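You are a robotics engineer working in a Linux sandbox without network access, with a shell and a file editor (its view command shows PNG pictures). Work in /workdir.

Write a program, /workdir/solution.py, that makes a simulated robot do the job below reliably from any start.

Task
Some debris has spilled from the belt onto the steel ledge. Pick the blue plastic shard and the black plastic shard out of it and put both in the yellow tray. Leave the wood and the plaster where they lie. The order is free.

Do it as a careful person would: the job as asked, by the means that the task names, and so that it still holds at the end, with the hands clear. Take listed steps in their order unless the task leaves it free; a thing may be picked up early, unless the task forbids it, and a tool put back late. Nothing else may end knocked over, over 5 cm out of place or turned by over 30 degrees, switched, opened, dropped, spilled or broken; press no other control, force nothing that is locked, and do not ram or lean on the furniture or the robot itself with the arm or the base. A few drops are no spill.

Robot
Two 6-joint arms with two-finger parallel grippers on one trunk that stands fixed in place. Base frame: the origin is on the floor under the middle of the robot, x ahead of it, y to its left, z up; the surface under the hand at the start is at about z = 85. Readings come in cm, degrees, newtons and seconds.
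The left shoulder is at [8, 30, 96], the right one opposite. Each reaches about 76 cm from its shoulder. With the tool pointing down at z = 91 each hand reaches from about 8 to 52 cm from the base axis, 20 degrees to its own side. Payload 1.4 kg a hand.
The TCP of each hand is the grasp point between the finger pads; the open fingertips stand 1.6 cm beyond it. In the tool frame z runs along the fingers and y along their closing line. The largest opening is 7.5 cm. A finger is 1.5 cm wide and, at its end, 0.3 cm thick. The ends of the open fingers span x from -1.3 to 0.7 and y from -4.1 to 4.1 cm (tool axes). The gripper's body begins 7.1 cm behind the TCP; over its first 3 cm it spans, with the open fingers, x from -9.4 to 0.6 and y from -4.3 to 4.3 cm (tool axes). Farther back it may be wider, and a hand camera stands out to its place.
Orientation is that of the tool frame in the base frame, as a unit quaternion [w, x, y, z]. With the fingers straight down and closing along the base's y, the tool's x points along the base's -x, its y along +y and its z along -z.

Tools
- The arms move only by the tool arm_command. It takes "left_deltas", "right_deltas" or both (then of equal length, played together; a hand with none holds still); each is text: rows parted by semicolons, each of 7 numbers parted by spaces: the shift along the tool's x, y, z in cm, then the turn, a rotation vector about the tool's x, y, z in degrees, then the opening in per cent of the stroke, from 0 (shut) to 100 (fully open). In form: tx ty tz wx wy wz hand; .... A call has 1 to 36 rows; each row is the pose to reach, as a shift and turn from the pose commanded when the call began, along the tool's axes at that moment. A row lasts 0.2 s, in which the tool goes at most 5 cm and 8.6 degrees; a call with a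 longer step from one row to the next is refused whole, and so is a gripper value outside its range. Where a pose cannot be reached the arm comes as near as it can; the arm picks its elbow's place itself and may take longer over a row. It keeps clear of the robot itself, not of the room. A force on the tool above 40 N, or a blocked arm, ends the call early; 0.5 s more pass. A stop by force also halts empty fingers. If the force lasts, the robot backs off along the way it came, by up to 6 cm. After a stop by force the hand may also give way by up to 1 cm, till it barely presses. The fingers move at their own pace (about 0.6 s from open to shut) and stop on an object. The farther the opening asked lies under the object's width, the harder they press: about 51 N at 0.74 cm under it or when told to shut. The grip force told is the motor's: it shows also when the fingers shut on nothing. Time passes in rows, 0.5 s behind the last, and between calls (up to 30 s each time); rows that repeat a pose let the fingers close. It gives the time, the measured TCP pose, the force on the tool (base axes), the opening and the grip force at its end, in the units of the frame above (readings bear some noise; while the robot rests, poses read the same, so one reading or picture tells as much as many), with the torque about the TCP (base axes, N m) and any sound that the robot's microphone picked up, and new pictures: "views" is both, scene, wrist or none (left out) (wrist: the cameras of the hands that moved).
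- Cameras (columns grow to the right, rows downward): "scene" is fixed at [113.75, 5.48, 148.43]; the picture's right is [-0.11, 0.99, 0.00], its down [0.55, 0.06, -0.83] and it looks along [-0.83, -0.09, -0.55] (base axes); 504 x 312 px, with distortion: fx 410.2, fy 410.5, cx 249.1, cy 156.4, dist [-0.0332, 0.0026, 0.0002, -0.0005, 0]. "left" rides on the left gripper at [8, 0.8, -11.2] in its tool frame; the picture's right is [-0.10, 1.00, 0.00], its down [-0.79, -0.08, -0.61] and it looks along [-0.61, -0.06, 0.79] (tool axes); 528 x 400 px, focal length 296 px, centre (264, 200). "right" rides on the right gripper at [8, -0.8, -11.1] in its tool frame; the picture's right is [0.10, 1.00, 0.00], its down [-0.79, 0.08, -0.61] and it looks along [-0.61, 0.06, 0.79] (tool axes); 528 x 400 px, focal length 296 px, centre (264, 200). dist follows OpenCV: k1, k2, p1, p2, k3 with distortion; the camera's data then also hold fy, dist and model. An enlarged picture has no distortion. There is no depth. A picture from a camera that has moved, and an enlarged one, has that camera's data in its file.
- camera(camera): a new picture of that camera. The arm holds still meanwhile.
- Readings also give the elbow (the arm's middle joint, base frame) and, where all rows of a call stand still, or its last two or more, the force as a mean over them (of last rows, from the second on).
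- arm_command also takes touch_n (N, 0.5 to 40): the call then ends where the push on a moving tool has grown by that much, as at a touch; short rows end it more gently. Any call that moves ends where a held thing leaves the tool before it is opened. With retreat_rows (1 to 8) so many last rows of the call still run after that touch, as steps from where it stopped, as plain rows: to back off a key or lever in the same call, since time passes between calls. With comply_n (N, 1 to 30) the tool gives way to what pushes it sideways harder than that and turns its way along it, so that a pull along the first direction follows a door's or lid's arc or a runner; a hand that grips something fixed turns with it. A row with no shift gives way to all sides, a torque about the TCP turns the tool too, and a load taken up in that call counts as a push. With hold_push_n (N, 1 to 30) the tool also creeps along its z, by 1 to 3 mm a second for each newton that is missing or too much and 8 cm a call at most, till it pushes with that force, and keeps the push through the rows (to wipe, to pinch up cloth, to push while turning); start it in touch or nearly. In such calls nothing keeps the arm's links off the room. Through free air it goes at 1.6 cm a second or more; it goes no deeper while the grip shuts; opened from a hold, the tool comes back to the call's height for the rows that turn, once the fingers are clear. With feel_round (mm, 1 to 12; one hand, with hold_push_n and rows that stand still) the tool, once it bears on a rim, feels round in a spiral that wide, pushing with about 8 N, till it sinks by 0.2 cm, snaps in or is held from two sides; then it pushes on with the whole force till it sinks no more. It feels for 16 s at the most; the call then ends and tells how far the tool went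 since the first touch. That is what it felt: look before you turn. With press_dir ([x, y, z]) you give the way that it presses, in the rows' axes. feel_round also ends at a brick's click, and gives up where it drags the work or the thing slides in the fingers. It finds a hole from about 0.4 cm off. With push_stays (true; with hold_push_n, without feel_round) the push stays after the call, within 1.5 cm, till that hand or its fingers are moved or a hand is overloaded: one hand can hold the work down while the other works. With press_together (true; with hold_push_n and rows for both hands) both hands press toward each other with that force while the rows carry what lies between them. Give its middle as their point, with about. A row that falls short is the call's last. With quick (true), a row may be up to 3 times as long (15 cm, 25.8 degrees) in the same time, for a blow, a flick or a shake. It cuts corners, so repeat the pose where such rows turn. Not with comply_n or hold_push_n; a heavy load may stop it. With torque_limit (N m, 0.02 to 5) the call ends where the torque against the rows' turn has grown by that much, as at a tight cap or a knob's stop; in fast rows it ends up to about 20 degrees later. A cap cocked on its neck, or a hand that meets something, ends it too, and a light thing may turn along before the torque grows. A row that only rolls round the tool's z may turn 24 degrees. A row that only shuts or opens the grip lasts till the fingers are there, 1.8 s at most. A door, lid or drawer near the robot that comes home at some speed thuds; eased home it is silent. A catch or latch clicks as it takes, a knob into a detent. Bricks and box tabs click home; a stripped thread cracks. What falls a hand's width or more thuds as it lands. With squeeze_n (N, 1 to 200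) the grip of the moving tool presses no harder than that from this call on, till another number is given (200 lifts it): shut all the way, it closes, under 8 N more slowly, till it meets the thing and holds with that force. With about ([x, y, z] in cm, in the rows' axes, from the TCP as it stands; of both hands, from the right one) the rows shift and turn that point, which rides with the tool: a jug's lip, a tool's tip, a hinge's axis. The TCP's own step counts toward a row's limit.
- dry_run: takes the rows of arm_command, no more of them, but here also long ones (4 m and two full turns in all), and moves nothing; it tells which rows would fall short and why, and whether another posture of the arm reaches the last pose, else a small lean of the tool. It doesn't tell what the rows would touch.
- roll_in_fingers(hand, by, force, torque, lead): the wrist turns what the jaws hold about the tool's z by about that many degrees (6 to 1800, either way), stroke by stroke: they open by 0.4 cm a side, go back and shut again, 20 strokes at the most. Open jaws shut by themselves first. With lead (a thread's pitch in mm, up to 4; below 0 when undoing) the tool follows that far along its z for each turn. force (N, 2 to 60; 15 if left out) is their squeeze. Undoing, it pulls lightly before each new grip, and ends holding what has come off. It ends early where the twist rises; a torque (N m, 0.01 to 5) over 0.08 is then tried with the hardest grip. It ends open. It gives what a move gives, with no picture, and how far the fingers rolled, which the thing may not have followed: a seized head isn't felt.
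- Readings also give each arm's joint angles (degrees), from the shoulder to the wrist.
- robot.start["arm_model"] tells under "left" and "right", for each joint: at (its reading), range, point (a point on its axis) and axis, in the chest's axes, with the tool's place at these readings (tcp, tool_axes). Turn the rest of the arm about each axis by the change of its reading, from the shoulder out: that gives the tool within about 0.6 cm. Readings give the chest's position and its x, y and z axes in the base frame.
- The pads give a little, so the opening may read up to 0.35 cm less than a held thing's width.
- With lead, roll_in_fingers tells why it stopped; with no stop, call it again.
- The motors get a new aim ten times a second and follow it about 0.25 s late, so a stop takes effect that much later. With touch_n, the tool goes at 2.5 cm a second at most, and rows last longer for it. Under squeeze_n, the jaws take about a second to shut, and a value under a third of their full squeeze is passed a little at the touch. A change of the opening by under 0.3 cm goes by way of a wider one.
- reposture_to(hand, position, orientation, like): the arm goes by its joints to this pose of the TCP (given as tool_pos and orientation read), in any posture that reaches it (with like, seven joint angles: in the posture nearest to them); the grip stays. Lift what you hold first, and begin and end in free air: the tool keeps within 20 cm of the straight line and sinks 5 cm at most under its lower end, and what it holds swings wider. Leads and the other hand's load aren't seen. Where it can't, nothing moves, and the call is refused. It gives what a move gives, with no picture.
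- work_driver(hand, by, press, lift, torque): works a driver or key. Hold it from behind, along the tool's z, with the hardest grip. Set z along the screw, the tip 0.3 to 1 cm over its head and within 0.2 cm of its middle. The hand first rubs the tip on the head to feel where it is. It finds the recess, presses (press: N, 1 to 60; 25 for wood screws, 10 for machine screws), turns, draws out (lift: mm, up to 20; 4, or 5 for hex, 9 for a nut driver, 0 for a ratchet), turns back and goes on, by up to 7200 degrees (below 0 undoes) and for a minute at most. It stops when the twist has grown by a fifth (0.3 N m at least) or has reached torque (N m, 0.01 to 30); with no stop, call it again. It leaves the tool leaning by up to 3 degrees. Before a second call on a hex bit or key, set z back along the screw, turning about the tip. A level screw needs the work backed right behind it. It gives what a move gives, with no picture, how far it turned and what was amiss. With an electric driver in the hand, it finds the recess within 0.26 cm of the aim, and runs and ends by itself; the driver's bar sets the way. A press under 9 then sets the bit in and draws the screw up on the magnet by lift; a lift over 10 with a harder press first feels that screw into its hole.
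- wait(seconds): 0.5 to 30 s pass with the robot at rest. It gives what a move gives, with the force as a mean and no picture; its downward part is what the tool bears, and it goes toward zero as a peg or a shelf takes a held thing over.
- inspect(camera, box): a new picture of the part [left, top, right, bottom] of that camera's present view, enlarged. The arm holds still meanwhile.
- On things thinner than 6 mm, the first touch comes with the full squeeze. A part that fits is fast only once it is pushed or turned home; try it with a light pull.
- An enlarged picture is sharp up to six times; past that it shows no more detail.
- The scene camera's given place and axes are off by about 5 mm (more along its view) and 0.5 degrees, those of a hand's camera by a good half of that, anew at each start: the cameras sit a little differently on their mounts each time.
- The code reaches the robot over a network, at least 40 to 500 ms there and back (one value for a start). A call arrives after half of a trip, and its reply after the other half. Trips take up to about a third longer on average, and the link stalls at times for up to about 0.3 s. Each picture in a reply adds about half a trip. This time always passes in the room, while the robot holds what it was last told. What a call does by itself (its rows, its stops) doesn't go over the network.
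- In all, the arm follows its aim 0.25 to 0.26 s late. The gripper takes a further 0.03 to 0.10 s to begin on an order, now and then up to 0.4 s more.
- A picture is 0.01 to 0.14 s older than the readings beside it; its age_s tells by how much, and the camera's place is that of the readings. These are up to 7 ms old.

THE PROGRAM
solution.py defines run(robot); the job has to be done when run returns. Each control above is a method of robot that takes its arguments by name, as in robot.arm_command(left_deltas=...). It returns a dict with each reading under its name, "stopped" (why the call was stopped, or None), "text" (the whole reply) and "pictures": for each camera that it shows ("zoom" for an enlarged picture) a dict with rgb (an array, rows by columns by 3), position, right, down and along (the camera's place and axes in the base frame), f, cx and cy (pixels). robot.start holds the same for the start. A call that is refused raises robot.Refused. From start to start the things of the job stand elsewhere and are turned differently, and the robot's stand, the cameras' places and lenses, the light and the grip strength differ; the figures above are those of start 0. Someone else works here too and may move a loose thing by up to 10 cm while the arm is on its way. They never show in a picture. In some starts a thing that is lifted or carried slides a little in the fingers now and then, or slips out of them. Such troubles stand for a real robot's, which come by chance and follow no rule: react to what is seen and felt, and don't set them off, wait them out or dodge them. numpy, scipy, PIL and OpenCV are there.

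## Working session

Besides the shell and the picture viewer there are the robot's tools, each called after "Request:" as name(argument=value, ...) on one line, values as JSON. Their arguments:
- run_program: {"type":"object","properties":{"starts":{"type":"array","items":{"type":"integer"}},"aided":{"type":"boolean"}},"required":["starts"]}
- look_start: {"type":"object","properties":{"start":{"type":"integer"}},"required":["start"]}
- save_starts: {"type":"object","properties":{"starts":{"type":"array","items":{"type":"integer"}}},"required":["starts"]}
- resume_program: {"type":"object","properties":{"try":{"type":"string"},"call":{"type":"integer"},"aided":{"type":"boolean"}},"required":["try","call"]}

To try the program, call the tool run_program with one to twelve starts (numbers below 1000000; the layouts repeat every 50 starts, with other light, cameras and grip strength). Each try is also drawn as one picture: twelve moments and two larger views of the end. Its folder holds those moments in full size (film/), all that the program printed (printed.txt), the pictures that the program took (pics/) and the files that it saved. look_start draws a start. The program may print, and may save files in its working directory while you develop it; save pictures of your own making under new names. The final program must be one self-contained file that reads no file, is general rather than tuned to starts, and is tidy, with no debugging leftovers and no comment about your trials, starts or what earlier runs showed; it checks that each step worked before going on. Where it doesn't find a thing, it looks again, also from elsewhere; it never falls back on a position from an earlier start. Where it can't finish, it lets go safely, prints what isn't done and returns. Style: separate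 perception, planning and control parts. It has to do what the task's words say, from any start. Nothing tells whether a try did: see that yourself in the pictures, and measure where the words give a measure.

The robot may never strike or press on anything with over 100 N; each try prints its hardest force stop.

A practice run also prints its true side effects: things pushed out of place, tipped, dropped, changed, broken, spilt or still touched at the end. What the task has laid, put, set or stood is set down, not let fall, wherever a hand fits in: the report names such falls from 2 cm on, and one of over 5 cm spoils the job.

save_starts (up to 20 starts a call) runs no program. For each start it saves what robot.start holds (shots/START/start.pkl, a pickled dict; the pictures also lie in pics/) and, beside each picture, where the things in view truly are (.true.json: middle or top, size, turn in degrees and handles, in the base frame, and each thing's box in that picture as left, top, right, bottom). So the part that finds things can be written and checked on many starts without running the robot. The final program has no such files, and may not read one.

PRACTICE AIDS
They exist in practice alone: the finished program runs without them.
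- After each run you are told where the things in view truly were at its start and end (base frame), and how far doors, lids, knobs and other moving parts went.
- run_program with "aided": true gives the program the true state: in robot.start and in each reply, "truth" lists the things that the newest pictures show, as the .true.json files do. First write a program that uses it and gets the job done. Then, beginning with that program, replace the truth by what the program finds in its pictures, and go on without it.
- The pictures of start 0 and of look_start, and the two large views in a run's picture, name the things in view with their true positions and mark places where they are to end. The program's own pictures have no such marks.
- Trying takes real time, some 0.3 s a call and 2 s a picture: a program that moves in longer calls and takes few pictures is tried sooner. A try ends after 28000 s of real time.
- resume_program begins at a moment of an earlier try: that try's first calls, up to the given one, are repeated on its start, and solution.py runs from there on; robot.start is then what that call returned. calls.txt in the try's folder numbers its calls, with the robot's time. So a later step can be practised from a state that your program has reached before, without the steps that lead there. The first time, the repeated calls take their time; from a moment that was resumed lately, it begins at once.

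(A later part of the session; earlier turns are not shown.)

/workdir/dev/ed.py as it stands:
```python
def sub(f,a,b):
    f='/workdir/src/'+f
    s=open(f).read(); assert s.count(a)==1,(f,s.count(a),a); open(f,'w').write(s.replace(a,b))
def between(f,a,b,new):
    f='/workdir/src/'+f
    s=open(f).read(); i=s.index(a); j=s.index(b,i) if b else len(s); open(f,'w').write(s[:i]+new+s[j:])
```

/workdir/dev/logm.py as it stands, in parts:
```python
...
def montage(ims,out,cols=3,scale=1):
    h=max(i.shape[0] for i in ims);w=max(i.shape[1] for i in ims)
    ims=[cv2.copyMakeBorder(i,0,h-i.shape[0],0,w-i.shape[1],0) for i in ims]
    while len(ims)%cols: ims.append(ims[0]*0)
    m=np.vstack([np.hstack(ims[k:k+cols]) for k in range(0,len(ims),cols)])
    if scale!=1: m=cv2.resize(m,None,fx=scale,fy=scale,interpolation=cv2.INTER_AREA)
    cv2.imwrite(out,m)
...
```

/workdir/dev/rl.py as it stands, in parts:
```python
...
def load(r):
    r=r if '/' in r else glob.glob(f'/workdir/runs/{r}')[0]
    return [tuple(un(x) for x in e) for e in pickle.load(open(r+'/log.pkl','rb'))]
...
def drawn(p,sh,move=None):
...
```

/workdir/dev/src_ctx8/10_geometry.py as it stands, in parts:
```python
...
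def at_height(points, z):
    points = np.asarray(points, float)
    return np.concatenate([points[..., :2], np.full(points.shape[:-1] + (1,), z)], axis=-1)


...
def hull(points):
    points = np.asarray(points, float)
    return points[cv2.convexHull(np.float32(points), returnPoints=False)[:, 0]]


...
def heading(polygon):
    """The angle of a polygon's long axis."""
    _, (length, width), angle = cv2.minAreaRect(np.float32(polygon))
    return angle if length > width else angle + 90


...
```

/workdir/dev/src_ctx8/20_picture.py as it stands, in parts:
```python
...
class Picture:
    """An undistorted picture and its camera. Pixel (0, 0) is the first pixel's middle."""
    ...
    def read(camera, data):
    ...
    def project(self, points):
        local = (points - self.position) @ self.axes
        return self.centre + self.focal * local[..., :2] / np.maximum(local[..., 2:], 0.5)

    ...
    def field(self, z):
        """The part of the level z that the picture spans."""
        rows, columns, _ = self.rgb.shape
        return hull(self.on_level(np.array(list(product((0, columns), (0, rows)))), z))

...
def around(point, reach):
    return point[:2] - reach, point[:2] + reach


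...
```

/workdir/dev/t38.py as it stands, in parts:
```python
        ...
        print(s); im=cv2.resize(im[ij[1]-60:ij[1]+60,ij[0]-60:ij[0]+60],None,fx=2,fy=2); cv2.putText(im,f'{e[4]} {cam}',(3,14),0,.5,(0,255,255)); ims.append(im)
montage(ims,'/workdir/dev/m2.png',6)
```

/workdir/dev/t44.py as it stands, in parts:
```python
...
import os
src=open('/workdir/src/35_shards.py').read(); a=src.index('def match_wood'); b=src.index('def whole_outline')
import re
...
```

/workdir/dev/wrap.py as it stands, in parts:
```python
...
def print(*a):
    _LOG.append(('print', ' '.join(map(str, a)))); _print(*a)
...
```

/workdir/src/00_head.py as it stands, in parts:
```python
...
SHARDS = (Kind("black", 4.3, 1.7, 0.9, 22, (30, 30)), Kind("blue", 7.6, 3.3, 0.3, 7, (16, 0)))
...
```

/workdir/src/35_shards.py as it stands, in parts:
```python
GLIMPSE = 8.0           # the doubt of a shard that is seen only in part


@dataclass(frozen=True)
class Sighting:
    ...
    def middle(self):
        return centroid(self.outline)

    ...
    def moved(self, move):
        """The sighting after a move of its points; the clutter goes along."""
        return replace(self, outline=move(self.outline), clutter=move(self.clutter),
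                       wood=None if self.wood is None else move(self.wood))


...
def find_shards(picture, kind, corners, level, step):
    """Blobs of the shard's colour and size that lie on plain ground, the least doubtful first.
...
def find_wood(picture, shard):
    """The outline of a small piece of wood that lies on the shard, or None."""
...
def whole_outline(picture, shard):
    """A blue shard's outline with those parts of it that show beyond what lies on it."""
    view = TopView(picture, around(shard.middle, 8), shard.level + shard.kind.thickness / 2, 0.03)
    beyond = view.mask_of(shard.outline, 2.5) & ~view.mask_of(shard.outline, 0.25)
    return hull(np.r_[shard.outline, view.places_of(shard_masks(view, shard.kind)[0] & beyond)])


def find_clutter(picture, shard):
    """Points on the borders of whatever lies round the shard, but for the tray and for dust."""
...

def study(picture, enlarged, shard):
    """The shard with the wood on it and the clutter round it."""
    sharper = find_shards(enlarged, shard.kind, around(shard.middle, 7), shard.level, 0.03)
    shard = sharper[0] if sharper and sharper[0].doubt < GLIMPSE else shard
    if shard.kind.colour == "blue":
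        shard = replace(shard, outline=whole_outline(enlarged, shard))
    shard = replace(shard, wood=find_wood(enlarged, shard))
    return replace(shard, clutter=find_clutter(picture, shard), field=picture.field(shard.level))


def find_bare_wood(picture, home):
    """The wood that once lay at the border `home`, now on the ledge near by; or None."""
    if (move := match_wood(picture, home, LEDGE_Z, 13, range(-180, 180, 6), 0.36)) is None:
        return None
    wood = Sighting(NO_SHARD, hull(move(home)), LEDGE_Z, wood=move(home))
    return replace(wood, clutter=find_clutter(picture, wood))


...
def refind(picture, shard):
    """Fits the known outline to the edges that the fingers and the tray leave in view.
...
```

```bash
cd /workdir; cat src/20_picture.py; cat dev/t47.py dev/t45.py dev/ed.py dev/build.sh; ls runs | tail -30
```

```text
# ================================================================================ perception

@dataclass(frozen=True)
class Picture:
    """An undistorted picture and its camera. Pixel (0, 0) is the first pixel's middle."""
    camera: str
    rgb: np.ndarray
    position: np.ndarray
    axes: np.ndarray            # columns: right, down, along
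    focal: float
    centre: np.ndarray
    pivot: np.ndarray           # the point about which the camera's pose may be off
    hinges: np.ndarray          # rows: the axes about which it may be off
    hidden: np.ndarray = None   # pixels that the robot may cover

    @staticmethod
    def read(camera, data):
        rgb = np.ascontiguousarray(data["rgb"], np.uint8)
        focal, centre = float(data["f"]), np.array([data["cx"], data["cy"]]) - 0.5
        if np.any(data.get("dist", 0)):
            lens = np.array([[focal, 0, centre[0]], [0, focal, centre[1]], [0, 0, 1]])
            rgb = cv2.undistort(rgb, lens, np.array(data["dist"], float))
        axes = turn(turn_vector(np.array([data["right"], data["down"], data["along"]]).T))
        position = np.array(data["position"], float)
        return Picture(camera, rgb, position, axes, focal, centre, position, np.eye(3))

    def corrected(self, error):
        """The same picture, its camera turned about the hinges and shifted."""
        rotation = turn(error[:3] @ self.hinges)
        pivot = self.pivot + error[3:]
        return replace(self, position=pivot + rotation @ (self.position - self.pivot),
                       axes=rotation @ self.axes, pivot=pivot)

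    def depth(self, points):
        return (points - self.position) @ self.axes[:, 2]

    def project(self, points):
        local = (points - self.position) @ self.axes
        return self.centre + self.focal * local[..., :2] / np.maximum(local[..., 2:], 0.5)

    def on_level(self, pixels, z):
        """Where the pixels' rays meet the level z, as x and y."""
        rays = at_height((pixels - self.centre) / self.focal, 1.0) @ self.axes.T
        reach = (z - self.position[2]) / np.minimum(rays[..., 2:], -0.02)
        return self.position[:2] + reach * rays[..., :2]

    def field(self, z):
        """The part of the level z that the picture spans."""
        rows, columns, _ = self.rgb.shape
        return hull(self.on_level(np.array(list(product((0, columns), (0, rows)))), z))

    def covering(self, solids, margin):
        """Mask of the pixels that show any of these convex solids."""
        mask = np.zeros(self.rgb.shape[:2], np.uint8)
        for solid in solids:
            if self.depth(solid).max() > 2:
                cv2.fillConvexPoly(mask, np.int32(hull(self.project(solid)).round()), 1)
        return grown(mask, margin)

    def smooth(self):
        return cv2.GaussianBlur(np.float32(self.rgb), (0, 0), 0.7)


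class TopView:
    """A picture laid out on a level, as if seen from above; columns run along x."""

    def __init__(self, picture, corners, z, step):
        self.corner, self.step = np.array(corners[0], float), step
        grid = np.stack(np.meshgrid(*(np.arange(a, b, step) for a, b in zip(*corners))), axis=-1)
        pixels = np.float32(picture.project(at_height(grid, z)))
        self.rgb = cv2.remap(picture.smooth(), pixels, None, cv2.INTER_LINEAR)
        self.seen = cv2.remap(np.float32(~picture.hidden), pixels, None, cv2.INTER_LINEAR) > 0.99
        self.seen &= picture.depth(at_height(grid, z)) > 2

    def places(self, cells):
        return self.corner + self.step * cells

    def places_of(self, mask):
        return self.places(np.argwhere(mask)[:, ::-1])

    def without_dips(self, values, width):
        """A value for each place, with the dips filled in that are narrower than the width."""
        square = np.ones((int(width / self.step) | 1,) * 2, np.uint8)
        return cv2.morphologyEx(np.where(self.seen, values, values.min()), cv2.MORPH_CLOSE, square)

    def mask_of(self, polygon, margin=0.0):
        mask = np.zeros(self.seen.shape, np.uint8)
        cv2.fillPoly(mask, [np.int32(((polygon - self.corner) / self.step).round())], 1)
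        if margin < 0:
            return ~grown(mask == 0, -margin / self.step)
        return grown(mask, margin / self.step)


def disc(radius):
    return cv2.getStructuringElement(cv2.MORPH_ELLIPSE, (2 * round(radius) + 1,) * 2)


def grown(mask, radius):
    return cv2.distanceTransform(np.uint8(mask == 0), cv2.DIST_L2, 5) <= radius


def opened(mask, radius):
    return cv2.morphologyEx(np.uint8(mask), cv2.MORPH_OPEN, disc(radius)) > 0


def contours(mask):
    """The outer borders of a mask's blobs, largest first."""
    found = cv2.findContours(np.uint8(mask), cv2.RETR_EXTERNAL, cv2.CHAIN_APPROX_NONE)[0]
    return [c[:, 0] for c in sorted(found, key=cv2.contourArea, reverse=True)]


def in_the_open(border, seen):
    """Which points of a border lie neither at the robot nor at the picture's edge."""
    blocked = grown(np.pad(~seen, 1, constant_values=True), 3)[1:-1, 1:-1]
    return ~blocked[border[:, 1], border[:, 0]]


def around(point, reach):
    return point[:2] - reach, point[:2] + reach


def is_yellow(rgb):
    red, green, blue = np.moveaxis(rgb, -1, 0)
    return (blue < 0.55 * green) & (green > 0.64 * red) & (green < 1.03 * red) & (red > 40)


def blueness(rgb):
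    return (rgb[..., 2] - rgb[..., :2].mean(axis=-1)) / (rgb.mean(axis=-1) + 10)


class Mount:
    """Finds how far a hand's camera sits off its given place, by the fingers in its pictures."""
    FINGER_EDGE = np.array([(0.05, 1.62), (0.3, 1.62), (0.55, 0.25), (0.79, -1.05), (1.6, -3.0)])
    SHIFTS = np.stack(np.meshgrid(*(np.linspace(-1.2, 1.2, count, dtype=np.float32)
                                    for count in (61, 61, 13))), axis=-1).reshape(-1, 61, 3)

    def __init__(self):
        self.scores = -0.4 * (self.SHIFTS ** 2).sum(axis=-1)
        self.pictures_wanted = 6
        self.shift = np.zeros(3)                # tool frame

    def update(self, picture, pose, opening):
        """Scores each shift by how well it lays the fingers' edges on those in the picture."""
        if not self.pictures_wanted:
            return
        self.pictures_wanted -= 1
        slope = np.stack(np.gradient(np.log(picture.smooth().max(axis=-1) + 10))[::-1], axis=-1)
        for side in (1, -1):
            edge = pose.place(np.array([(TIP[0] + TIP_HALF_WIDTH, side * (opening / 2 + y), z)
                                        for y, z in self.FINGER_EDGE]))
            for a, b in pairwise(edge):
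                right, down = unit(picture.project(b) - picture.project(a))
                outward = slope @ [side * down, -side * right]
                contrast = np.float32(np.sign(outward) * np.sqrt(np.abs(outward)))
                for point in np.linspace(a, b, 6)[1:-1]:
                    local = np.float32((point - picture.position) @ picture.axes) - self.SHIFTS
                    pixels = picture.centre + picture.focal * local[..., :2] / local[..., 2:]
                    self.scores += cv2.remap(contrast, np.float32(pixels), None, cv2.INTER_LINEAR)
        self.shift = picture.axes @ self.SHIFTS.reshape(-1, 3)[np.argmax(self.scores)] @ pose.axes


# black shard by the belt: detection in every logged picture
__name__='y'; exec(open('/workdir/dev/rl.py').read())
import os
f='/workdir/dev/belt.pkl'; kind=SHARDS[0]
if not os.path.exists(f):
    P=[];R=[]
    for r in ('031_start35','032_start35','032_start85','032_start135'):
        L=load(r); eyes=Eyes({h:Chain(L[0][3],h) for h in SIDES}); T={}
        for e in L:
            if e[0]=='call':
                T.update(truths(e[3])); n=e[4]; c=np.array(T['black']['centre'])
                if c[0]<64: break
                if e[3].get('pictures') and 'zoom' not in e[3]['pictures'] and ('look_from' in e[1] or not n):
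                    for cam,p in eyes.pictures(e[3],n>0).items():
                        px=p.project(c)
                        if (px>15).all() and (px<np.array(p.rgb.shape[1::-1])-15).all() and not p.hidden[int(px[1]),int(px[0])] and p.depth(c)>2: P.append((r,n,'examine' in e[1] or np.linalg.norm(p.position-c)<27,vars(p),c))
            if e[0]=='study' and e[2].kind is kind: st=[vars(x) for x in e[1][:2]]+[e[1][2].middle]
            if e[0]=='refind' and e[1][1].kind is kind: R.append((r,n,st,vars(e[1][0]),e[1][1].outline,e[1][1].level,c))
    pickle.dump((P,R),open(f,'wb'))
P,R=pickle.load(open(f,'rb')); last=None
for r,n,ex,d,c in P:
    p=Picture(**d); ex=ex and p.camera!='scene'
    F=find_shards(p,kind,around(c,15),85,.05) if ex else find_shards(p,kind,WORK_AREA,85,.1)
    good=[s for s in F if np.linalg.norm(s.middle-c[:2])<3.5]; bad=[s for s in F if np.linalg.norm(s.middle-c[:2])>=3.5]
    if r!=last: print('\n',r,end=' '); last=r
    print(('E' if ex else p.camera[0])+str(n),f'{good[0].doubt:.1f}' if good else 'MISS',*[f'[{b.middle.round(0)}:{b.doubt:.1f}]' for b in bad[:2]],end=', ')
# show all black refinds of a run, with the tray drawn and the true shard marked
__name__='y'; exec(open('/workdir/dev/rl.py').read())
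L=load(sys.argv[1]); ims=[]; T={}
for e in L:
    if e[0]=='call':
        n=e[4]; T.update(truths(e[3]))
        if 'left_width' in e[3]: o=e[3]
    if e[0]=='>play': h,aim,err=e[1]
    if e[0]=='refind' and e[1][1].kind.colour=='black' or e[0]=='study' and e[2].kind.colour=='black':
        p,sh=(e[1][0],e[2]) if e[0]=='study' else e[1]
        im=drawn(p,replace(sh,clutter=sh.clutter[:0]))
        tr=Tray(np.array(T['tray']['centre'][:2]),T['tray']['yaw'])
        for s in tr.solids():
            for q in p.project(s[p.depth(s)>2]): cv2.circle(im,np.int32(q),1,(255,0,0))
        c=np.array(T['black']['centre']); cv2.circle(im,np.int32(p.project(c+.45*UP)),3,(0,0,255),-1)
        raw=Picture.read(h,o['pictures'][h]); d=turn_vector(p.axes@raw.axes.T)@raw.axes
        print(n,e[0],'cam',p.position.round(1),'corr(right,down,along)',d.round(1),'shift',(p.position-raw.position).round(2),'joints',o[h+'_joint angles'],o['pictures'][h].get('age_s'), e[2] is not None)
        cv2.putText(im,str(n),(5,20),0,.7,(0,0,255),2); ims.append(im)
montage(ims[:12],'/workdir/dev/m1.png',3)
def sub(f,a,b):
    f='/workdir/src/'+f
    s=open(f).read(); assert s.count(a)==1,(f,s.count(a),a); open(f,'w').write(s.replace(a,b))
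def between(f,a,b,new):
    f='/workdir/src/'+f
    s=open(f).read(); i=s.index(a); j=s.index(b,i) if b else len(s); open(f,'w').write(s[:i]+new+s[j:])
#!/bin/bash
# build.sh | build.sh final | build.sh resume RUN N [END] | build.sh fresh RUN ONLY_WOOD
cd /workdir; cat src/*.py > solution.py
[ "$1" = final ] || cat dev/wrap.py >> solution.py
[ "$1" = resume -o "$1" = fresh ] && { echo "_RUN, _N, _END = '$2', $3, ${4:-9999}"; cat dev/$1_tail.py; } >> solution.py
python3 -c "import ast;ast.parse(open('solution.py').read())" && wc -l solution.py
028_start78
029_start128
029_start28
029_start54
029_start62
029_start68
030_start30
030_start31
030_start32
030_start33
030_start34
030_start35
030_start36
030_start37
030_start38
030_start39
031_start35
031_start36
032_start135
032_start136
032_start35
032_start36
032_start85
032_start86
033_start135
033_start185
033_start235
033_start285
033_start35
033_start85
```

```bash
cd /workdir; cp -r src dev/src_ctx9; python3 dev/rl.py 032_start85 15 50 2>&1 | cut -c1-220 | head -90
```

```text
15 39s play<follow<go r tip [ 45.4  -29.91 100.42] lag [-0.4   0.09  0.09] [-0.2  0.3 -0.1] w 0.57 F -1.6    blue[55.5, 22.1, 85.1]-140 tray[46.9, -6.0, 88.7]-92 black[64.8, -26.9, 85.4]98 wood[53.7, 21.1, 85.5]-147
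16 40s play<rest<look_from r tip [ 45.4  -29.92 100.42] lag [-0.4   0.08  0.09] [-0.2  0.3 -0. ] w 0.57 F -2.3   
   leads [array([ 65.7, -26.2])] 15
   leads [array([57. , 22.6])] 8
17 58s play<follow<go r tip [ 60.27 -26.29  95.46] lag [-0.13 -0.09  0.63] [ 0.2 -0.3  0.2] w 0.57 F 3.5   
18 59s play<rest<look_from r tip [ 60.25 -26.28  95.39] lag [-0.15 -0.08  0.56] [ 0.3 -0.2  0.4] w 0.57 F 1.4   
   study black (array([ 65.7 , -26.61]), array([5. , 2.1]), 5.3, False)
   GRASP [ 63.34 -28.34  85.  ] y15p40 op 0.5 SLIDE[3.5 0.6] cost 35.2 state [47.4 -5.8 88.6 -0.2  0.6 -4.6  0.4 -0.4  0.2 -3.7 -0.4  1.9  0.6  0.2  0.2]
20 80s play<follow<go r tip [ 63.23 -28.21  87.93] lag [-0.11  0.13 -0.57] [-0.1  1.  -0.2] w 0.57 F 0.4   
21 81s play<rest<track r tip [ 63.23 -28.22  87.9 ] lag [-0.11  0.12 -0.6 ] [-0.1  1.  -0.2] w 0.57 F 0.0   
   refind (array([-0.25,  0.03]), -2.1)
22 85s play<glide<hop r tip [ 63.22 -28.61  87.17] lag [ 0.09 -0.27  0.16] [-0.1 -0.1  0.3] w 0.57 F 1.1   
23 86s play<rest<track r tip [ 63.21 -28.6   87.16] lag [ 0.08 -0.26  0.15] [-0.1 -0.1  0.3] w 0.57 F 1.9   
   refind (array([0.09, 0.14]), 2.8)
24 89s play<glide<hop r tip [ 63.2  -28.11  87.71] lag [ 0.09 -0.17  0.71] [-0.1 -0.5  0.1] w 0.57 F 1.5   
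25 91s play<glide<shift r tip [ 63.33 -28.14  85.58] lag [ 0.21 -0.2   0.9 ] [-0.  -0.6  0.2] w 0.57 F 2.4   
26 92s play<glide<shift r tip [ 63.29 -28.12  85.12] lag [ 0.18 -0.18  0.78] [-0.1 -0.5  0.1] w 0.57 F 2.5   
27 93s play<glide<shift r tip [ 63.33 -28.07  85.03] lag [ 0.21 -0.13  1.05] [-0.  -0.6  0.2] w 0.57 F 2.8   
28 94s play<glide<shift r tip [ 63.33 -28.08  85.03] lag [ 0.21 -0.14  1.4 ] [-0.  -0.6  0.2] w 0.57 F 4.7   
29 95s play<rest<track r tip [ 63.33 -28.08  85.03] lag [ 0.21 -0.14  1.4 ] [-0.  -0.6  0.2] w 0.57 F 4.6   
   refind (array([-0.22, -0.21]), -0.7)
30 99s play<glide<hop r tip [ 62.77 -28.38  87.07] lag [ 0.03 -0.13  0.04] [0.1 0.2 0.2] w 0.57 F 1.8   
31 101s play<glide<shift r tip [ 62.94 -28.39  86.36] lag [ 0.2  -0.14  0.96] [ 0.1 -0.7  0. ] w 0.57 F 2.4   
32 102s play<glide<shift r tip [ 62.93 -28.37  85.93] lag [ 0.19 -0.12  0.88] [ 0.1 -0.6  0.1] w 0.57 F 0.9   
33 103s play<glide<shift r tip [ 62.92 -28.32  85.52] lag [ 0.18 -0.07  0.82] [ 0.1 -0.6  0.1] w 0.57 F 0.9   
34 104s play<glide<shift r tip [ 62.92 -28.3   85.25] lag [ 0.18 -0.05  0.9 ] [ 0.1 -0.7  0.1] w 0.57 F 1.5   
35 105s play<glide<shift r tip [ 62.97 -28.34  85.07] lag [ 0.22 -0.09  1.08] [ 0.1 -0.8  0.1] w 0.57 F 3.0   
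36 106s play<glide<shift r tip [ 62.97 -28.34  85.06] lag [ 0.22 -0.09  1.42] [ 0.1 -0.8  0.1] w 0.57 F 4.6   
37 107s play<rest<track r tip [ 62.97 -28.34  85.06] lag [ 0.22 -0.09  1.42] [ 0.1 -0.8  0.1] w 0.57 F 3.7   
   refind (array([-0.05,  0.  ]), 0.7)
38 109s play<glide<shift r tip [ 66.53 -28.05  85.15] lag [ 0.31 -0.36  1.5 ] [ 0.1 -1.4  0.1] w 0.57 F 1.8    black[67.2, -26.6, 85.4]104
39 112s play<glide<shift r tip [ 66.03 -27.84  88.13] lag [-0.2  -0.15 -1.01] [0.1 0.9 0.2] w 0.57 F -3.7   
40 116s play<follow<go r tip [ 59.7  -26.45  96.79] lag [-0.16 -0.15 -0.11] [0.2 0.4 0.1] w 0.57 F -5.0   
41 116s play<rest<look_from r tip [ 59.83 -26.42  97.05] lag [-0.03 -0.11  0.15] [ 0.2 -0.1  0.3] w 0.57 F 0.8   
42 121s play<follow<go r tip [ 63.5  -28.42  92.51] lag [0.01 0.11 0.41] [-0.3 -0.4 -0.1] w 0.57 F 1.0   
43 122s play<rest<look_from r tip [ 63.5  -28.42  92.51] lag [0.01 0.11 0.41] [-0.4 -0.3 -0.1] w 0.57 F 1.0   
44 126s play<follow<go r tip [ 62.79 -26.45  91.28] lag [-0.11 -0.14 -0.82] [0.  1.1 0.3] w 0.57 F 0.0   
45 127s play<rest<look_from r tip [ 62.8  -26.43  91.3 ] lag [-0.1  -0.12 -0.8 ] [0.  1.1 0.3] w 0.57 F 0.7   
46 131s play<follow<go r tip [ 60.49 -26.66  94.85] lag [ 0.13 -0.05  0.02] [-0.1 -0.3  0.2] w 0.57 F -1.2   
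47 132s play<rest<look_from r tip [ 60.49 -26.66  94.85] lag [ 0.13 -0.05  0.02] [-0.1 -0.3  0.2] w 0.57 F -0.9   
48 136s play<follow<go r tip [ 61.84 -28.68  91.52] lag [ 0.    0.15 -0.57] [-0.1  0.7 -0.3] w 0.57 F -0.7   
49 137s play<rest<look_from r tip [ 61.85 -28.68  91.54] lag [ 0.01  0.15 -0.55] [-0.1  0.7 -0.3] w 0.57 F -0.3   
50 142s play<follow<go r tip [ 61.23 -26.78  91.38] lag [-0.01 -0.17 -0.72] [-0.1  1.   0.2] w 0.57 F -0.8   
```

```bash
cd /workdir; python3 dev/t47.py; cat dev/rl.py | head -80
```

```text
 031_start35 s0 3.4, s5 3.6, s7 3.6, s9 3.7, s12 3.4, r12 3.6, s14 3.5, s16 3.4, s19 3.5, l19 MISS, s21 3.5, s23 3.3, s26 3.4, r26 4.4, s28 3.4, r28 4.2, s30 3.3, s33 3.4, s35 3.3, s37 3.5, l37 MISS, s40 3.5, r40 MISS, s42 3.1, r42 4.3, s44 3.3, r44 MISS, s47 3.3, s49 3.3, s51 3.3, s54 3.2, r54 MISS, s56 3.3, r56 MISS, s58 3.3, s61 3.4, s75 3.4, s104 3.5, s107 3.6, l107 MISS, s109 3.4, s111 3.5, s114 3.4, r114 4.3, s116 3.2, r116 3.8, s118 3.3, 
 032_start35 s0 3.4, s5 3.6, s7 3.4, s9 3.5, s12 3.2, r12 3.9, s14 3.6, s16 3.6, s18 3.3, E18 4.6, s23 3.4, E23 4.2, s26 3.5, E26 4.3, s41 3.4, E41 4.5, s47 3.3, s69 3.4, s88 3.5, s114 3.5, l114 MISS, s118 3.2, E118 4.5, s123 3.3, E123 4.4, 
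 032_start85 s0 3.7, s5 3.7, s7 3.7, s9 3.7, s12 3.8, r12 4.2, s14 3.7, s16 3.4, s18 3.4, E18 4.5, s41 MISS, E41 MISS, s43 MISS, E43 MISS, s45 MISS, E45 MISS, s47 MISS, E47 MISS, s49 MISS, E49 MISS, s51 MISS, E51 MISS, s54 MISS, l54 MISS, s56 MISS, s58 MISS, s61 MISS, r61 5.5, s63 MISS, r63 4.5, s65 MISS, s67 MISS, r67 5.3, s69 MISS, E69 MISS, s71 MISS, E71 MISS, s74 MISS, s76 MISS, s78 MISS, l78 MISS, s80 MISS, s82 MISS, s84 MISS, l84 MISS, s87 MISS, r87 MISS, s89 MISS, r89 MISS, s91 MISS, r91 MISS, s94 MISS, s118 MISS, s139 MISS, s166 MISS, l166 MISS, s169 MISS, s171 MISS, s173 MISS, s176 MISS, r176 3.5, s178 MISS, s180 MISS, s182 MISS, r182 5.2, s184 MISS, E184 4.8, s186 MISS, E186 MISS, s189 MISS, l189 MISS, s191 MISS, s193 MISS, s196 MISS, r196 5.0, s198 MISS, r198 4.5, s200 MISS, s202 MISS, r202 6.1, s204 MISS, E204 MISS, s206 MISS, E206 5.2, 
 032_start135 s0 5.0, s5 5.0, s7 4.8, s9 5.0, s12 5.0, r12 MISS, s14 5.1, r14 MISS, s16 5.1, s19 5.2, l19 MISS, s21 5.0, s23 5.0, s26 5.0, r26 4.6, s28 4.9, r28 MISS, s30 4.9, s32 5.0, E32 4.4, # read a run log:  rl.py RUN [from to]
exec(''.join(open(f).read() for f in sorted(__import__('glob').glob('/workdir/src/[0-4]*.py'))))
import sys,pickle,glob,json,time
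sys.path.insert(0,'/workdir/dev'); from logm import montage
np.set_printoptions(suppress=True,linewidth=200,legacy='1.25')
C={'Bite':Bite,'Pose':Pose,'Picture':Picture,'Sighting':Sighting,'Kind':Kind,'Landing':Landing,'Tray':Tray}
def un(v):
    if isinstance(v,dict) and v.get('_c')=='Kind': return next(k for k in (*SHARDS,NO_SHARD) if k.colour==v['colour'])
    if isinstance(v,dict) and '_c' in v: return C[v['_c']](**{k:un(x) for k,x in v.items() if k!='_c'}) if v['_c'] in C else v
    if isinstance(v,list): return [un(x) for x in v]
    return v
def load(r):
    r=r if '/' in r else glob.glob(f'/workdir/runs/{r}')[0]
    return [tuple(un(x) for x in e) for e in pickle.load(open(r+'/log.pkl','rb'))]
def truths(o):
    T={}
    for t in o.get('truth',[]):
        if t['name']=='plastic tray': T['tray']=t
        if t['name']=='plastic shard' and t['size'][0] in(7.9,4.5): T['blue' if t['size'][0]>6 else 'black']=t
        if t['name']=='pine splinter' and t['size'][0]==2.7: T['wood']=t
    return T
def asmove(m): return None if m is None else (lambda p:m[0]+p@np.array([m[1]-m[0],(m[1]-m[0])[::-1]*[-1,1]]))
def drawn(p,sh,move=None):
    im=p.rgb[...,::-1].copy(); im=np.uint8(np.clip(im*1.25,0,255))
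    cv2.drawContours(im,[c[:,None] for c in contours(p.hidden)],-1,(0,200,200),1)
    if sh is not None:
        if move is not None: sh=sh.moved(move)
        for poly,z,col in((sh.outline,sh.kind.thickness,(0,255,0)),(sh.wood,sh.kind.thickness+.4,(0,0,255))):
            if poly is not None: cv2.polylines(im,[np.int32(p.project(at_height(poly,sh.level+z)).round())],True,col,1)
        for q in p.project(at_height(sh.clutter,sh.level+.3)): cv2.circle(im,np.int32(q),1,(255,0,255))
    return im
_seen={}
def changed(o):
    s=''
    for k,t in truths(o).items():
        v=f"{k}{t['centre']}{t['yaw']:.0f}"+(f" tilt{t['tilt']}" if t.get('tilt') else '')
        if _seen.get(k)!=v: s+=' '+v; _seen[k]=v
    return s
if __name__=='__main__':
    L=load(sys.argv[1]); lo,hi=(map(int,sys.argv[2:4]) if len(sys.argv)>3 and sys.argv[2][0]!='-' else (0,9999)); n=0; ims=[]; ch={h:Chain(L[0][3],h) for h in SIDES}
    for e in L:
        if e[0]=='call': n=e[4]
        if not lo<=n<=hi: 
            if e[0]=='>play': h,aim,err=e[1]
            continue
        if e[0]=='>play': h,aim,err=e[1]
        elif e[0]=='call' and n and '-q' not in sys.argv or e[0]=='call' and n and (e[3].get('stopped') or 'grip' in e[1] or 'set_fingers<set_down' in e[1]):
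            o=e[3]
            if 'left_width' not in o: continue
            ch[h].error=err; r=tool_reading(o,h); P=ch[h].true_pose(r,joint_reading(o,h)[ch[h].live])
            print(n,f"{o['clock']:.0f}s",e[1][:28],h[0],'tip',P.tip.round(2),'lag',(r.tip-aim.tip).round(2),turn_vector(r.axes@aim.axes.T).round(1),'w',o[h+'_width'],'F',o[h+'_force'][2],o['stopped'] or '','OOR' if 'out of reach' in o['text'] else '',changed(o))
        elif e[0]=='study':
            sh=e[2]; print('   study',sh.kind.colour,None if sh is None else (sh.middle.round(2),np.round(extent(sh.outline),1),round(sh.doubt,1),sh.wood is not None)); ims.append(drawn(e[1][0],sh)); ims.append(drawn(e[1][1],sh)); cv2.putText(ims[-1],str(n),(5,20),0,.7,(0,0,255),2)
        elif e[0]=='find_bare_wood':
            sh=e[2]; print('   bare wood',None if sh is None else ((centroid(sh.wood)-centroid(e[1][1])).round(2),turn_between(e[1][1],sh.wood))); ims.append(drawn(e[1][0],sh)); cv2.putText(ims[-1],str(n),(5,20),0,.7,(0,0,255),2)
        elif e[0]=='refind':
            p,sh=e[1]; m=asmove(e[2]); print('   refind',None if m is None else ((m(sh.middle)-sh.middle).round(2),round(np.degrees(np.arctan2(*(e[2][1]-e[2][0])[::-1])),1))); ims.append(drawn(p,sh,m)); cv2.putText(ims[-1],str(n),(5,20),0,.7,(0,0,255),2)
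        elif e[0]=='>home_in': g=e[1][2]; print('   GRASP',g.pose.tip.round(2),f"y{np.degrees(np.arctan2(-g.pose.axes[0,1],g.pose.axes[1,1])):.0f}p{np.degrees(np.arcsin(-g.pose.axes[2,0])):.0f}",'op',g.opening,'' if g.slide is None else f'SLIDE{g.slide.round(1)}','cost',round(g.cost,1),'state',e[1][3].round(1)[[0,1,2,9,10,11,12,13,14,15,16,17,18,19,20]])
        elif e[0]=='best_supported': print('   leads',[p.round(1) for p in e[2]],len(e[1][0]))
        elif e[0] in('print','cpu'): print('  ',e)
    if ims: montage(ims[:12],'/workdir/dev/m1.png',3)
```

View /workdir/dev/m1.png

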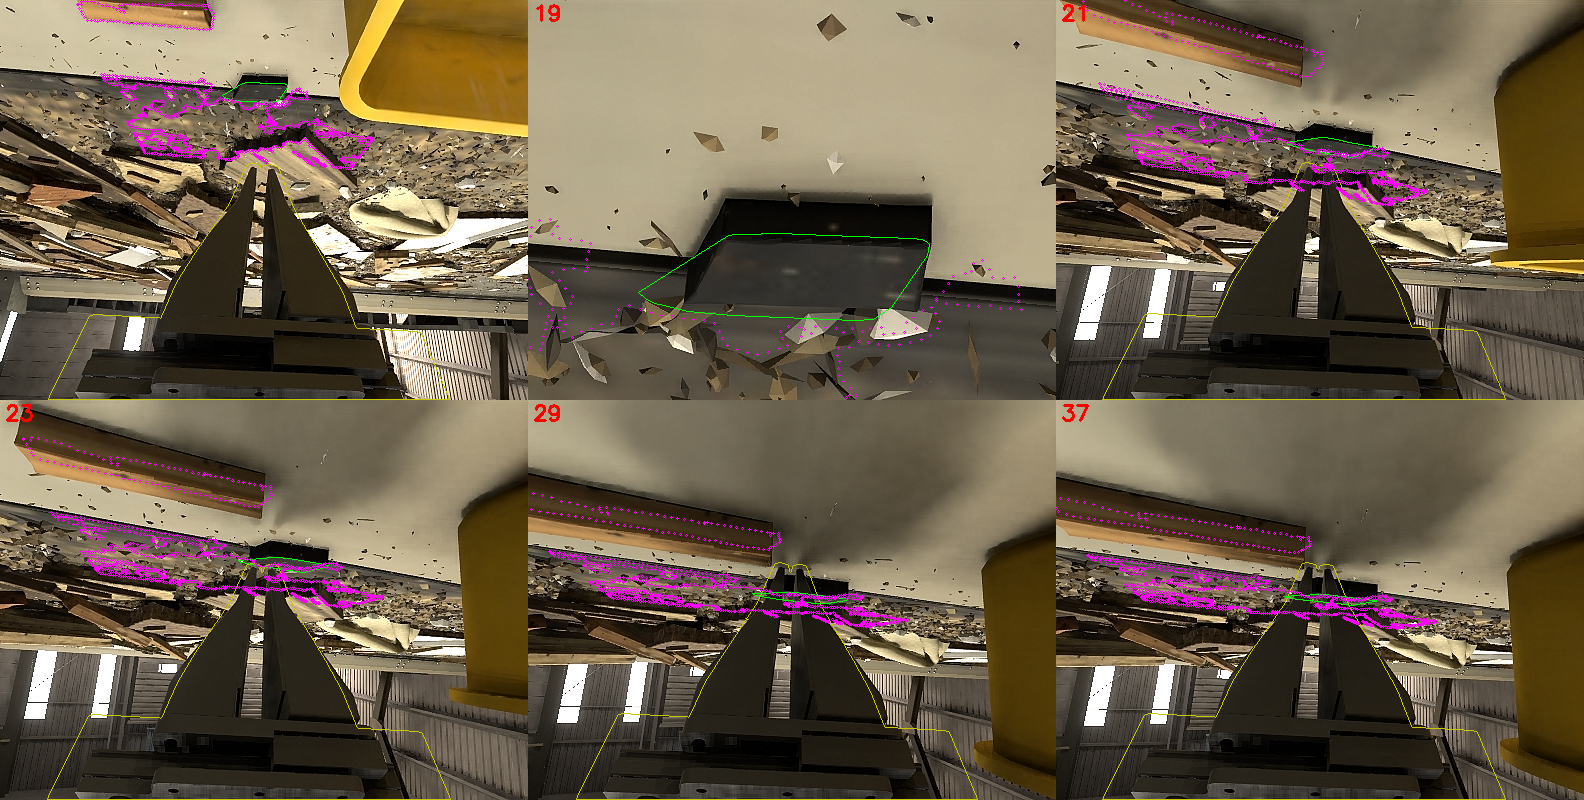

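```bash
cd /workdir; cat > /tmp/e1.py <<'EOF'
exec(open('/workdir/dev/ed.py').read())
sub('35_shards.py','''GLIMPSE = 8.0           # the doubt of a shard that is seen only in part
''','''GLIMPSE = 8.0           # the doubt of a shard that is seen only in part
MURKY = 3.0             # that of one whose border blends with the ground behind it
''')
between('35_shards.py','def study(','def find_bare_wood','''def study(picture, enlarged, shard):
    """The shard with the wood on it and the clutter round it."""
    kind = shard.kind
    sharper = find_shards(enlarged, kind, around(shard.middle, 7), shard.level, 0.03)
    shard = sharper[0] if sharper and sharper[0].doubt < GLIMPSE else shard
    if kind.colour == "blue":
        shard = replace(shard, outline=whole_outline(enlarged, shard))
    elif shard.doubt > MURKY:
        box = (tuple(shard.middle), (kind.length, kind.width), heading(shard.outline))
        shard = replace(shard, outline=hull(cv2.boxPoints(box)))
    if kind.colour == "blue" or shard.doubt <= MURKY:
        shard = replace(shard, wood=find_wood(enlarged, shard))
    return replace(shard, clutter=find_clutter(picture, shard), field=picture.field(shard.level))


''')
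EOF
python3 /tmp/e1.py
cat > dev/t48.py <<'EOF'
# belt refinds with the new study
__name__='y'; exec(open('/workdir/dev/rl.py').read())
P,R=pickle.load(open('/workdir/dev/belt.pkl','rb')); kind=SHARDS[0]; ims=[]; lastst=None
for r,n,st,d,outline,level,c in R:
    if lastst is not st:
        a,b=Picture(**st[0]),Picture(**st[1])
        F=find_shards(a,kind,around(st[2],15),85,.05)
        sh=study(a,b,F[0]); lastst=st; print(r,'study',sh.middle.round(2),'true',c,round(sh.doubt,1),heading(sh.outline))
        ims.append(drawn(b,sh))
    p=Picture(**d); sh=replace(sh,level=level)
    m=refind(p,sh)
    print('   ',n,None if m is None else ((m(sh.middle)-sh.middle).round(2),round(heading(m(sh.outline))-heading(sh.outline),1)))
    im=drawn(p,replace(sh,clutter=sh.clutter[:0]),m); q=np.int32(p.project(at_height(sh.middle,85.5)))
    im=cv2.resize(np.pad(im,((60,60),(80,80),(0,0)))[q[1]:q[1]+120,q[0]:q[0]+160],(528,400),interpolation=cv2.INTER_CUBIC)
    cv2.putText(im,f'{r} {n} {m is not None}',(5,20),0,.7,(0,0,255),2); ims.append(im)
    if m is not None: sh=sh.moved(m)
montage(ims[:20],'/workdir/dev/m1.png',4); print(len(ims))
if len(ims)>20: montage(ims[20:40],'/workdir/dev/m2.png',4)
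EOF
python3 dev/t48.py
```

```text
032_start35 study [ 65.51 -26.82] true [ 64.8 -26.9  85.4] 5.6 95.94672346115112
    21 None
032_start35 study [ 65.72 -26.85] true [ 64.8 -26.9  85.4] 5.5 92.93576192855835
    29 (array([-0.38,  0.27]), 0.8)
    31 (array([-0.65,  0.17]), 0.5)
    38 None
032_start35 study [ 65.55 -26.56] true [ 64.9 -26.9  85.4] 5.8 90.0
    44 None
032_start35 study [ 65.74 -26.98] true [ 64.9 -26.9  85.4] 5.8 93.01272058486938
    121 (array([-0.32,  0.41]), 1.0)
032_start35 study [ 65.77 -26.92] true [ 64.9 -26.9  85.4] 5.7 93.09416222572327
    126 None
032_start85 study [ 65.54 -26.24] true [ 64.8 -26.9  85.4] 5.5 90.66628569364548
    21 (array([-0.12, -0.34]), 4.3)
    23 (array([-0.01,  0.26]), -0.4)
    29 (array([-0.34, -0.21]), -0.7)
    37 (array([-0.05,  0.02]), -0.2)
032_start85 study [ 67.05 -26.25] true [ 67.2 -26.6  85.4] 5.2 116.8543586730957
    209 (array([ 0.91, -0.41]), -1.5)
    212 (array([-0.72, -0.07]), -1.4)
    224 (array([0.7 , 0.42]), -6.7)
032_start135 study [ 65.2 -26.8] true [ 64.8 -26.9  85.4] 4.6 91.52770292758942
    35 (array([-0.13, -0.16]), 2.4)
    37 (array([-0.06,  0.44]), -0.1)
    47 (array([-0.16, -0.26]), -0.8)
    54 (array([-0.29, -0.21]), 1.4)
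26
```

View /workdir/dev/m1.png

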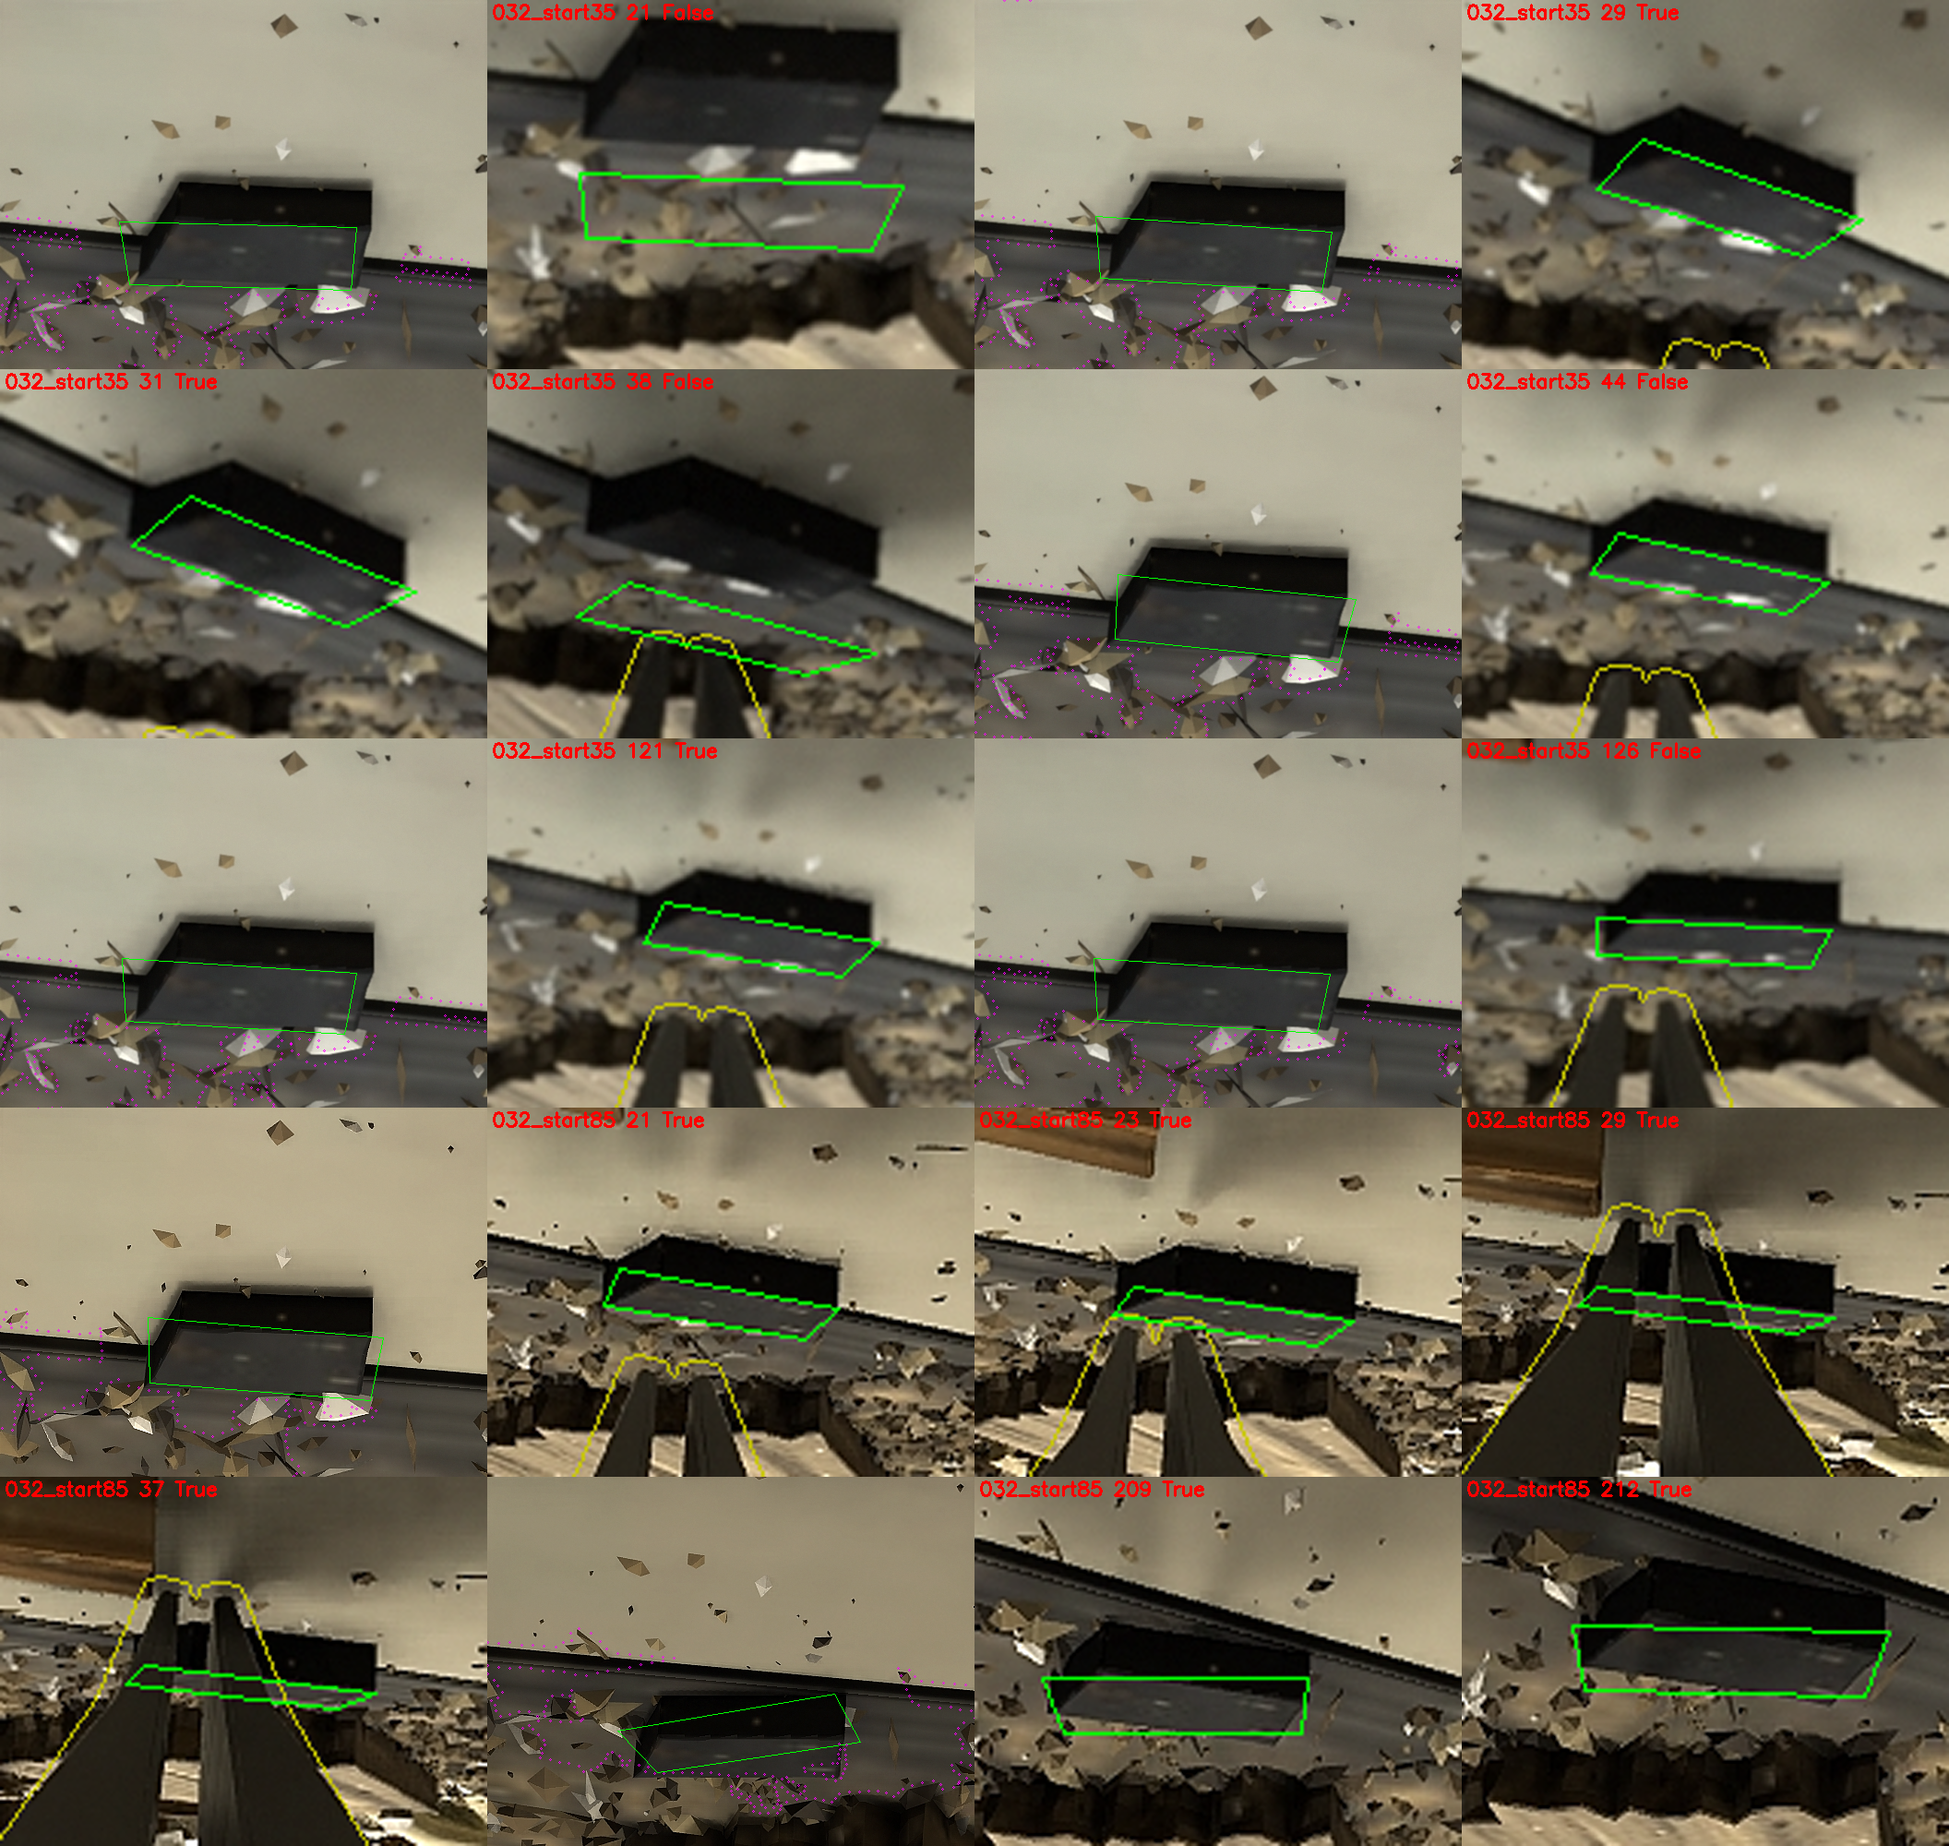

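```bash
cd /workdir; sed -e "s|^P,R=pickle|import inspect\nsrc=open('/workdir/src/35_shards.py').read(); src=src[src.index('def refind'):].replace('    if np.sum(np.abs(misfit','    print(\"      inl\",np.sum(np.abs(misfit(guess)[:-4]) < 0.2),np.sum(np.abs(misfit(guess)[:-4]) < 0.3),\"clear\",len(clear),\"vis\",len(visible),guess.round(2))\\\\n    if np.sum(np.abs(misfit'); exec(src)\nP,R=pickle|" dev/t48.py > dev/t49.py; python3 dev/t49.py
```

```text
032_start35 study [ 65.51 -26.82] true [ 64.8 -26.9  85.4] 5.6 95.94672346115112
      inl 30 34 clear 40 vis 80 [-1.65 -0.06 -1.75 -0.02]
    21 None
032_start35 study [ 65.72 -26.85] true [ 64.8 -26.9  85.4] 5.5 92.93576192855835
      inl 56 62 clear 66 vis 80 [-0.38  0.27  0.82 -0.07]
    29 (array([-0.38,  0.27]), 0.8)
      inl 58 59 clear 67 vis 80 [-0.65  0.17  0.47 -0.1 ]
    31 (array([-0.65,  0.17]), 0.5)
      inl 35 41 clear 44 vis 80 [-1.64 -0.79  0.17 -0.  ]
    38 None
032_start35 study [ 65.55 -26.56] true [ 64.9 -26.9  85.4] 5.8 90.0
      inl 43 47 clear 55 vis 80 [-0.2   0.04  3.17 -0.09]
    44 None
032_start35 study [ 65.74 -26.98] true [ 64.9 -26.9  85.4] 5.8 93.01272058486938
      inl 46 49 clear 57 vis 80 [-0.32  0.41  1.03 -0.08]
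    121 (array([-0.32,  0.41]), 1.0)
032_start35 study [ 65.77 -26.92] true [ 64.9 -26.9  85.4] 5.7 93.09416222572327
      inl 39 42 clear 51 vis 80 [-0.18  0.15 -0.23 -0.02]
    126 None
032_start85 study [ 65.54 -26.24] true [ 64.8 -26.9  85.4] 5.5 90.66628569364548
      inl 56 58 clear 62 vis 80 [-0.12 -0.34  4.25 -0.03]
    21 (array([-0.12, -0.34]), 4.3)
      inl 43 47 clear 50 vis 69 [-0.01  0.26 -0.38  0.01]
    23 (array([-0.01,  0.26]), -0.4)
      inl 24 24 clear 24 vis 33 [-0.34 -0.21 -0.68 -0.01]
    29 (array([-0.34, -0.21]), -0.7)
      inl 24 24 clear 24 vis 33 [-0.05  0.02 -0.15 -0.  ]
    37 (array([-0.05,  0.02]), -0.2)
032_start85 study [ 67.05 -26.25] true [ 67.2 -26.6  85.4] 5.2 116.8543586730957
      inl 50 61 clear 71 vis 80 [ 0.91 -0.41 -1.51  0.  ]
    209 (array([ 0.91, -0.41]), -1.5)
      inl 52 61 clear 70 vis 80 [-0.72 -0.07 -1.41 -0.01]
    212 (array([-0.72, -0.07]), -1.4)
      inl 49 53 clear 58 vis 69 [ 0.7   0.42 -6.66 -0.02]
    224 (array([0.7 , 0.42]), -6.7)
032_start135 study [ 65.2 -26.8] true [ 64.8 -26.9  85.4] 4.6 91.52770292758942
      inl 58 64 clear 67 vis 80 [-0.13 -0.16  2.45 -0.04]
    35 (array([-0.13, -0.16]), 2.4)
      inl 54 56 clear 63 vis 80 [-0.06  0.44 -0.09 -0.07]
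    37 (array([-0.06,  0.44]), -0.1)
      inl 42 45 clear 55 vis 67 [-0.16 -0.26 -0.85  0.01]
    47 (array([-0.16, -0.26]), -0.8)
      inl 43 47 clear 53 vis 65 [-0.29 -0.21  1.39 -0.05]
    54 (array([-0.29, -0.21]), 1.4)
26
```

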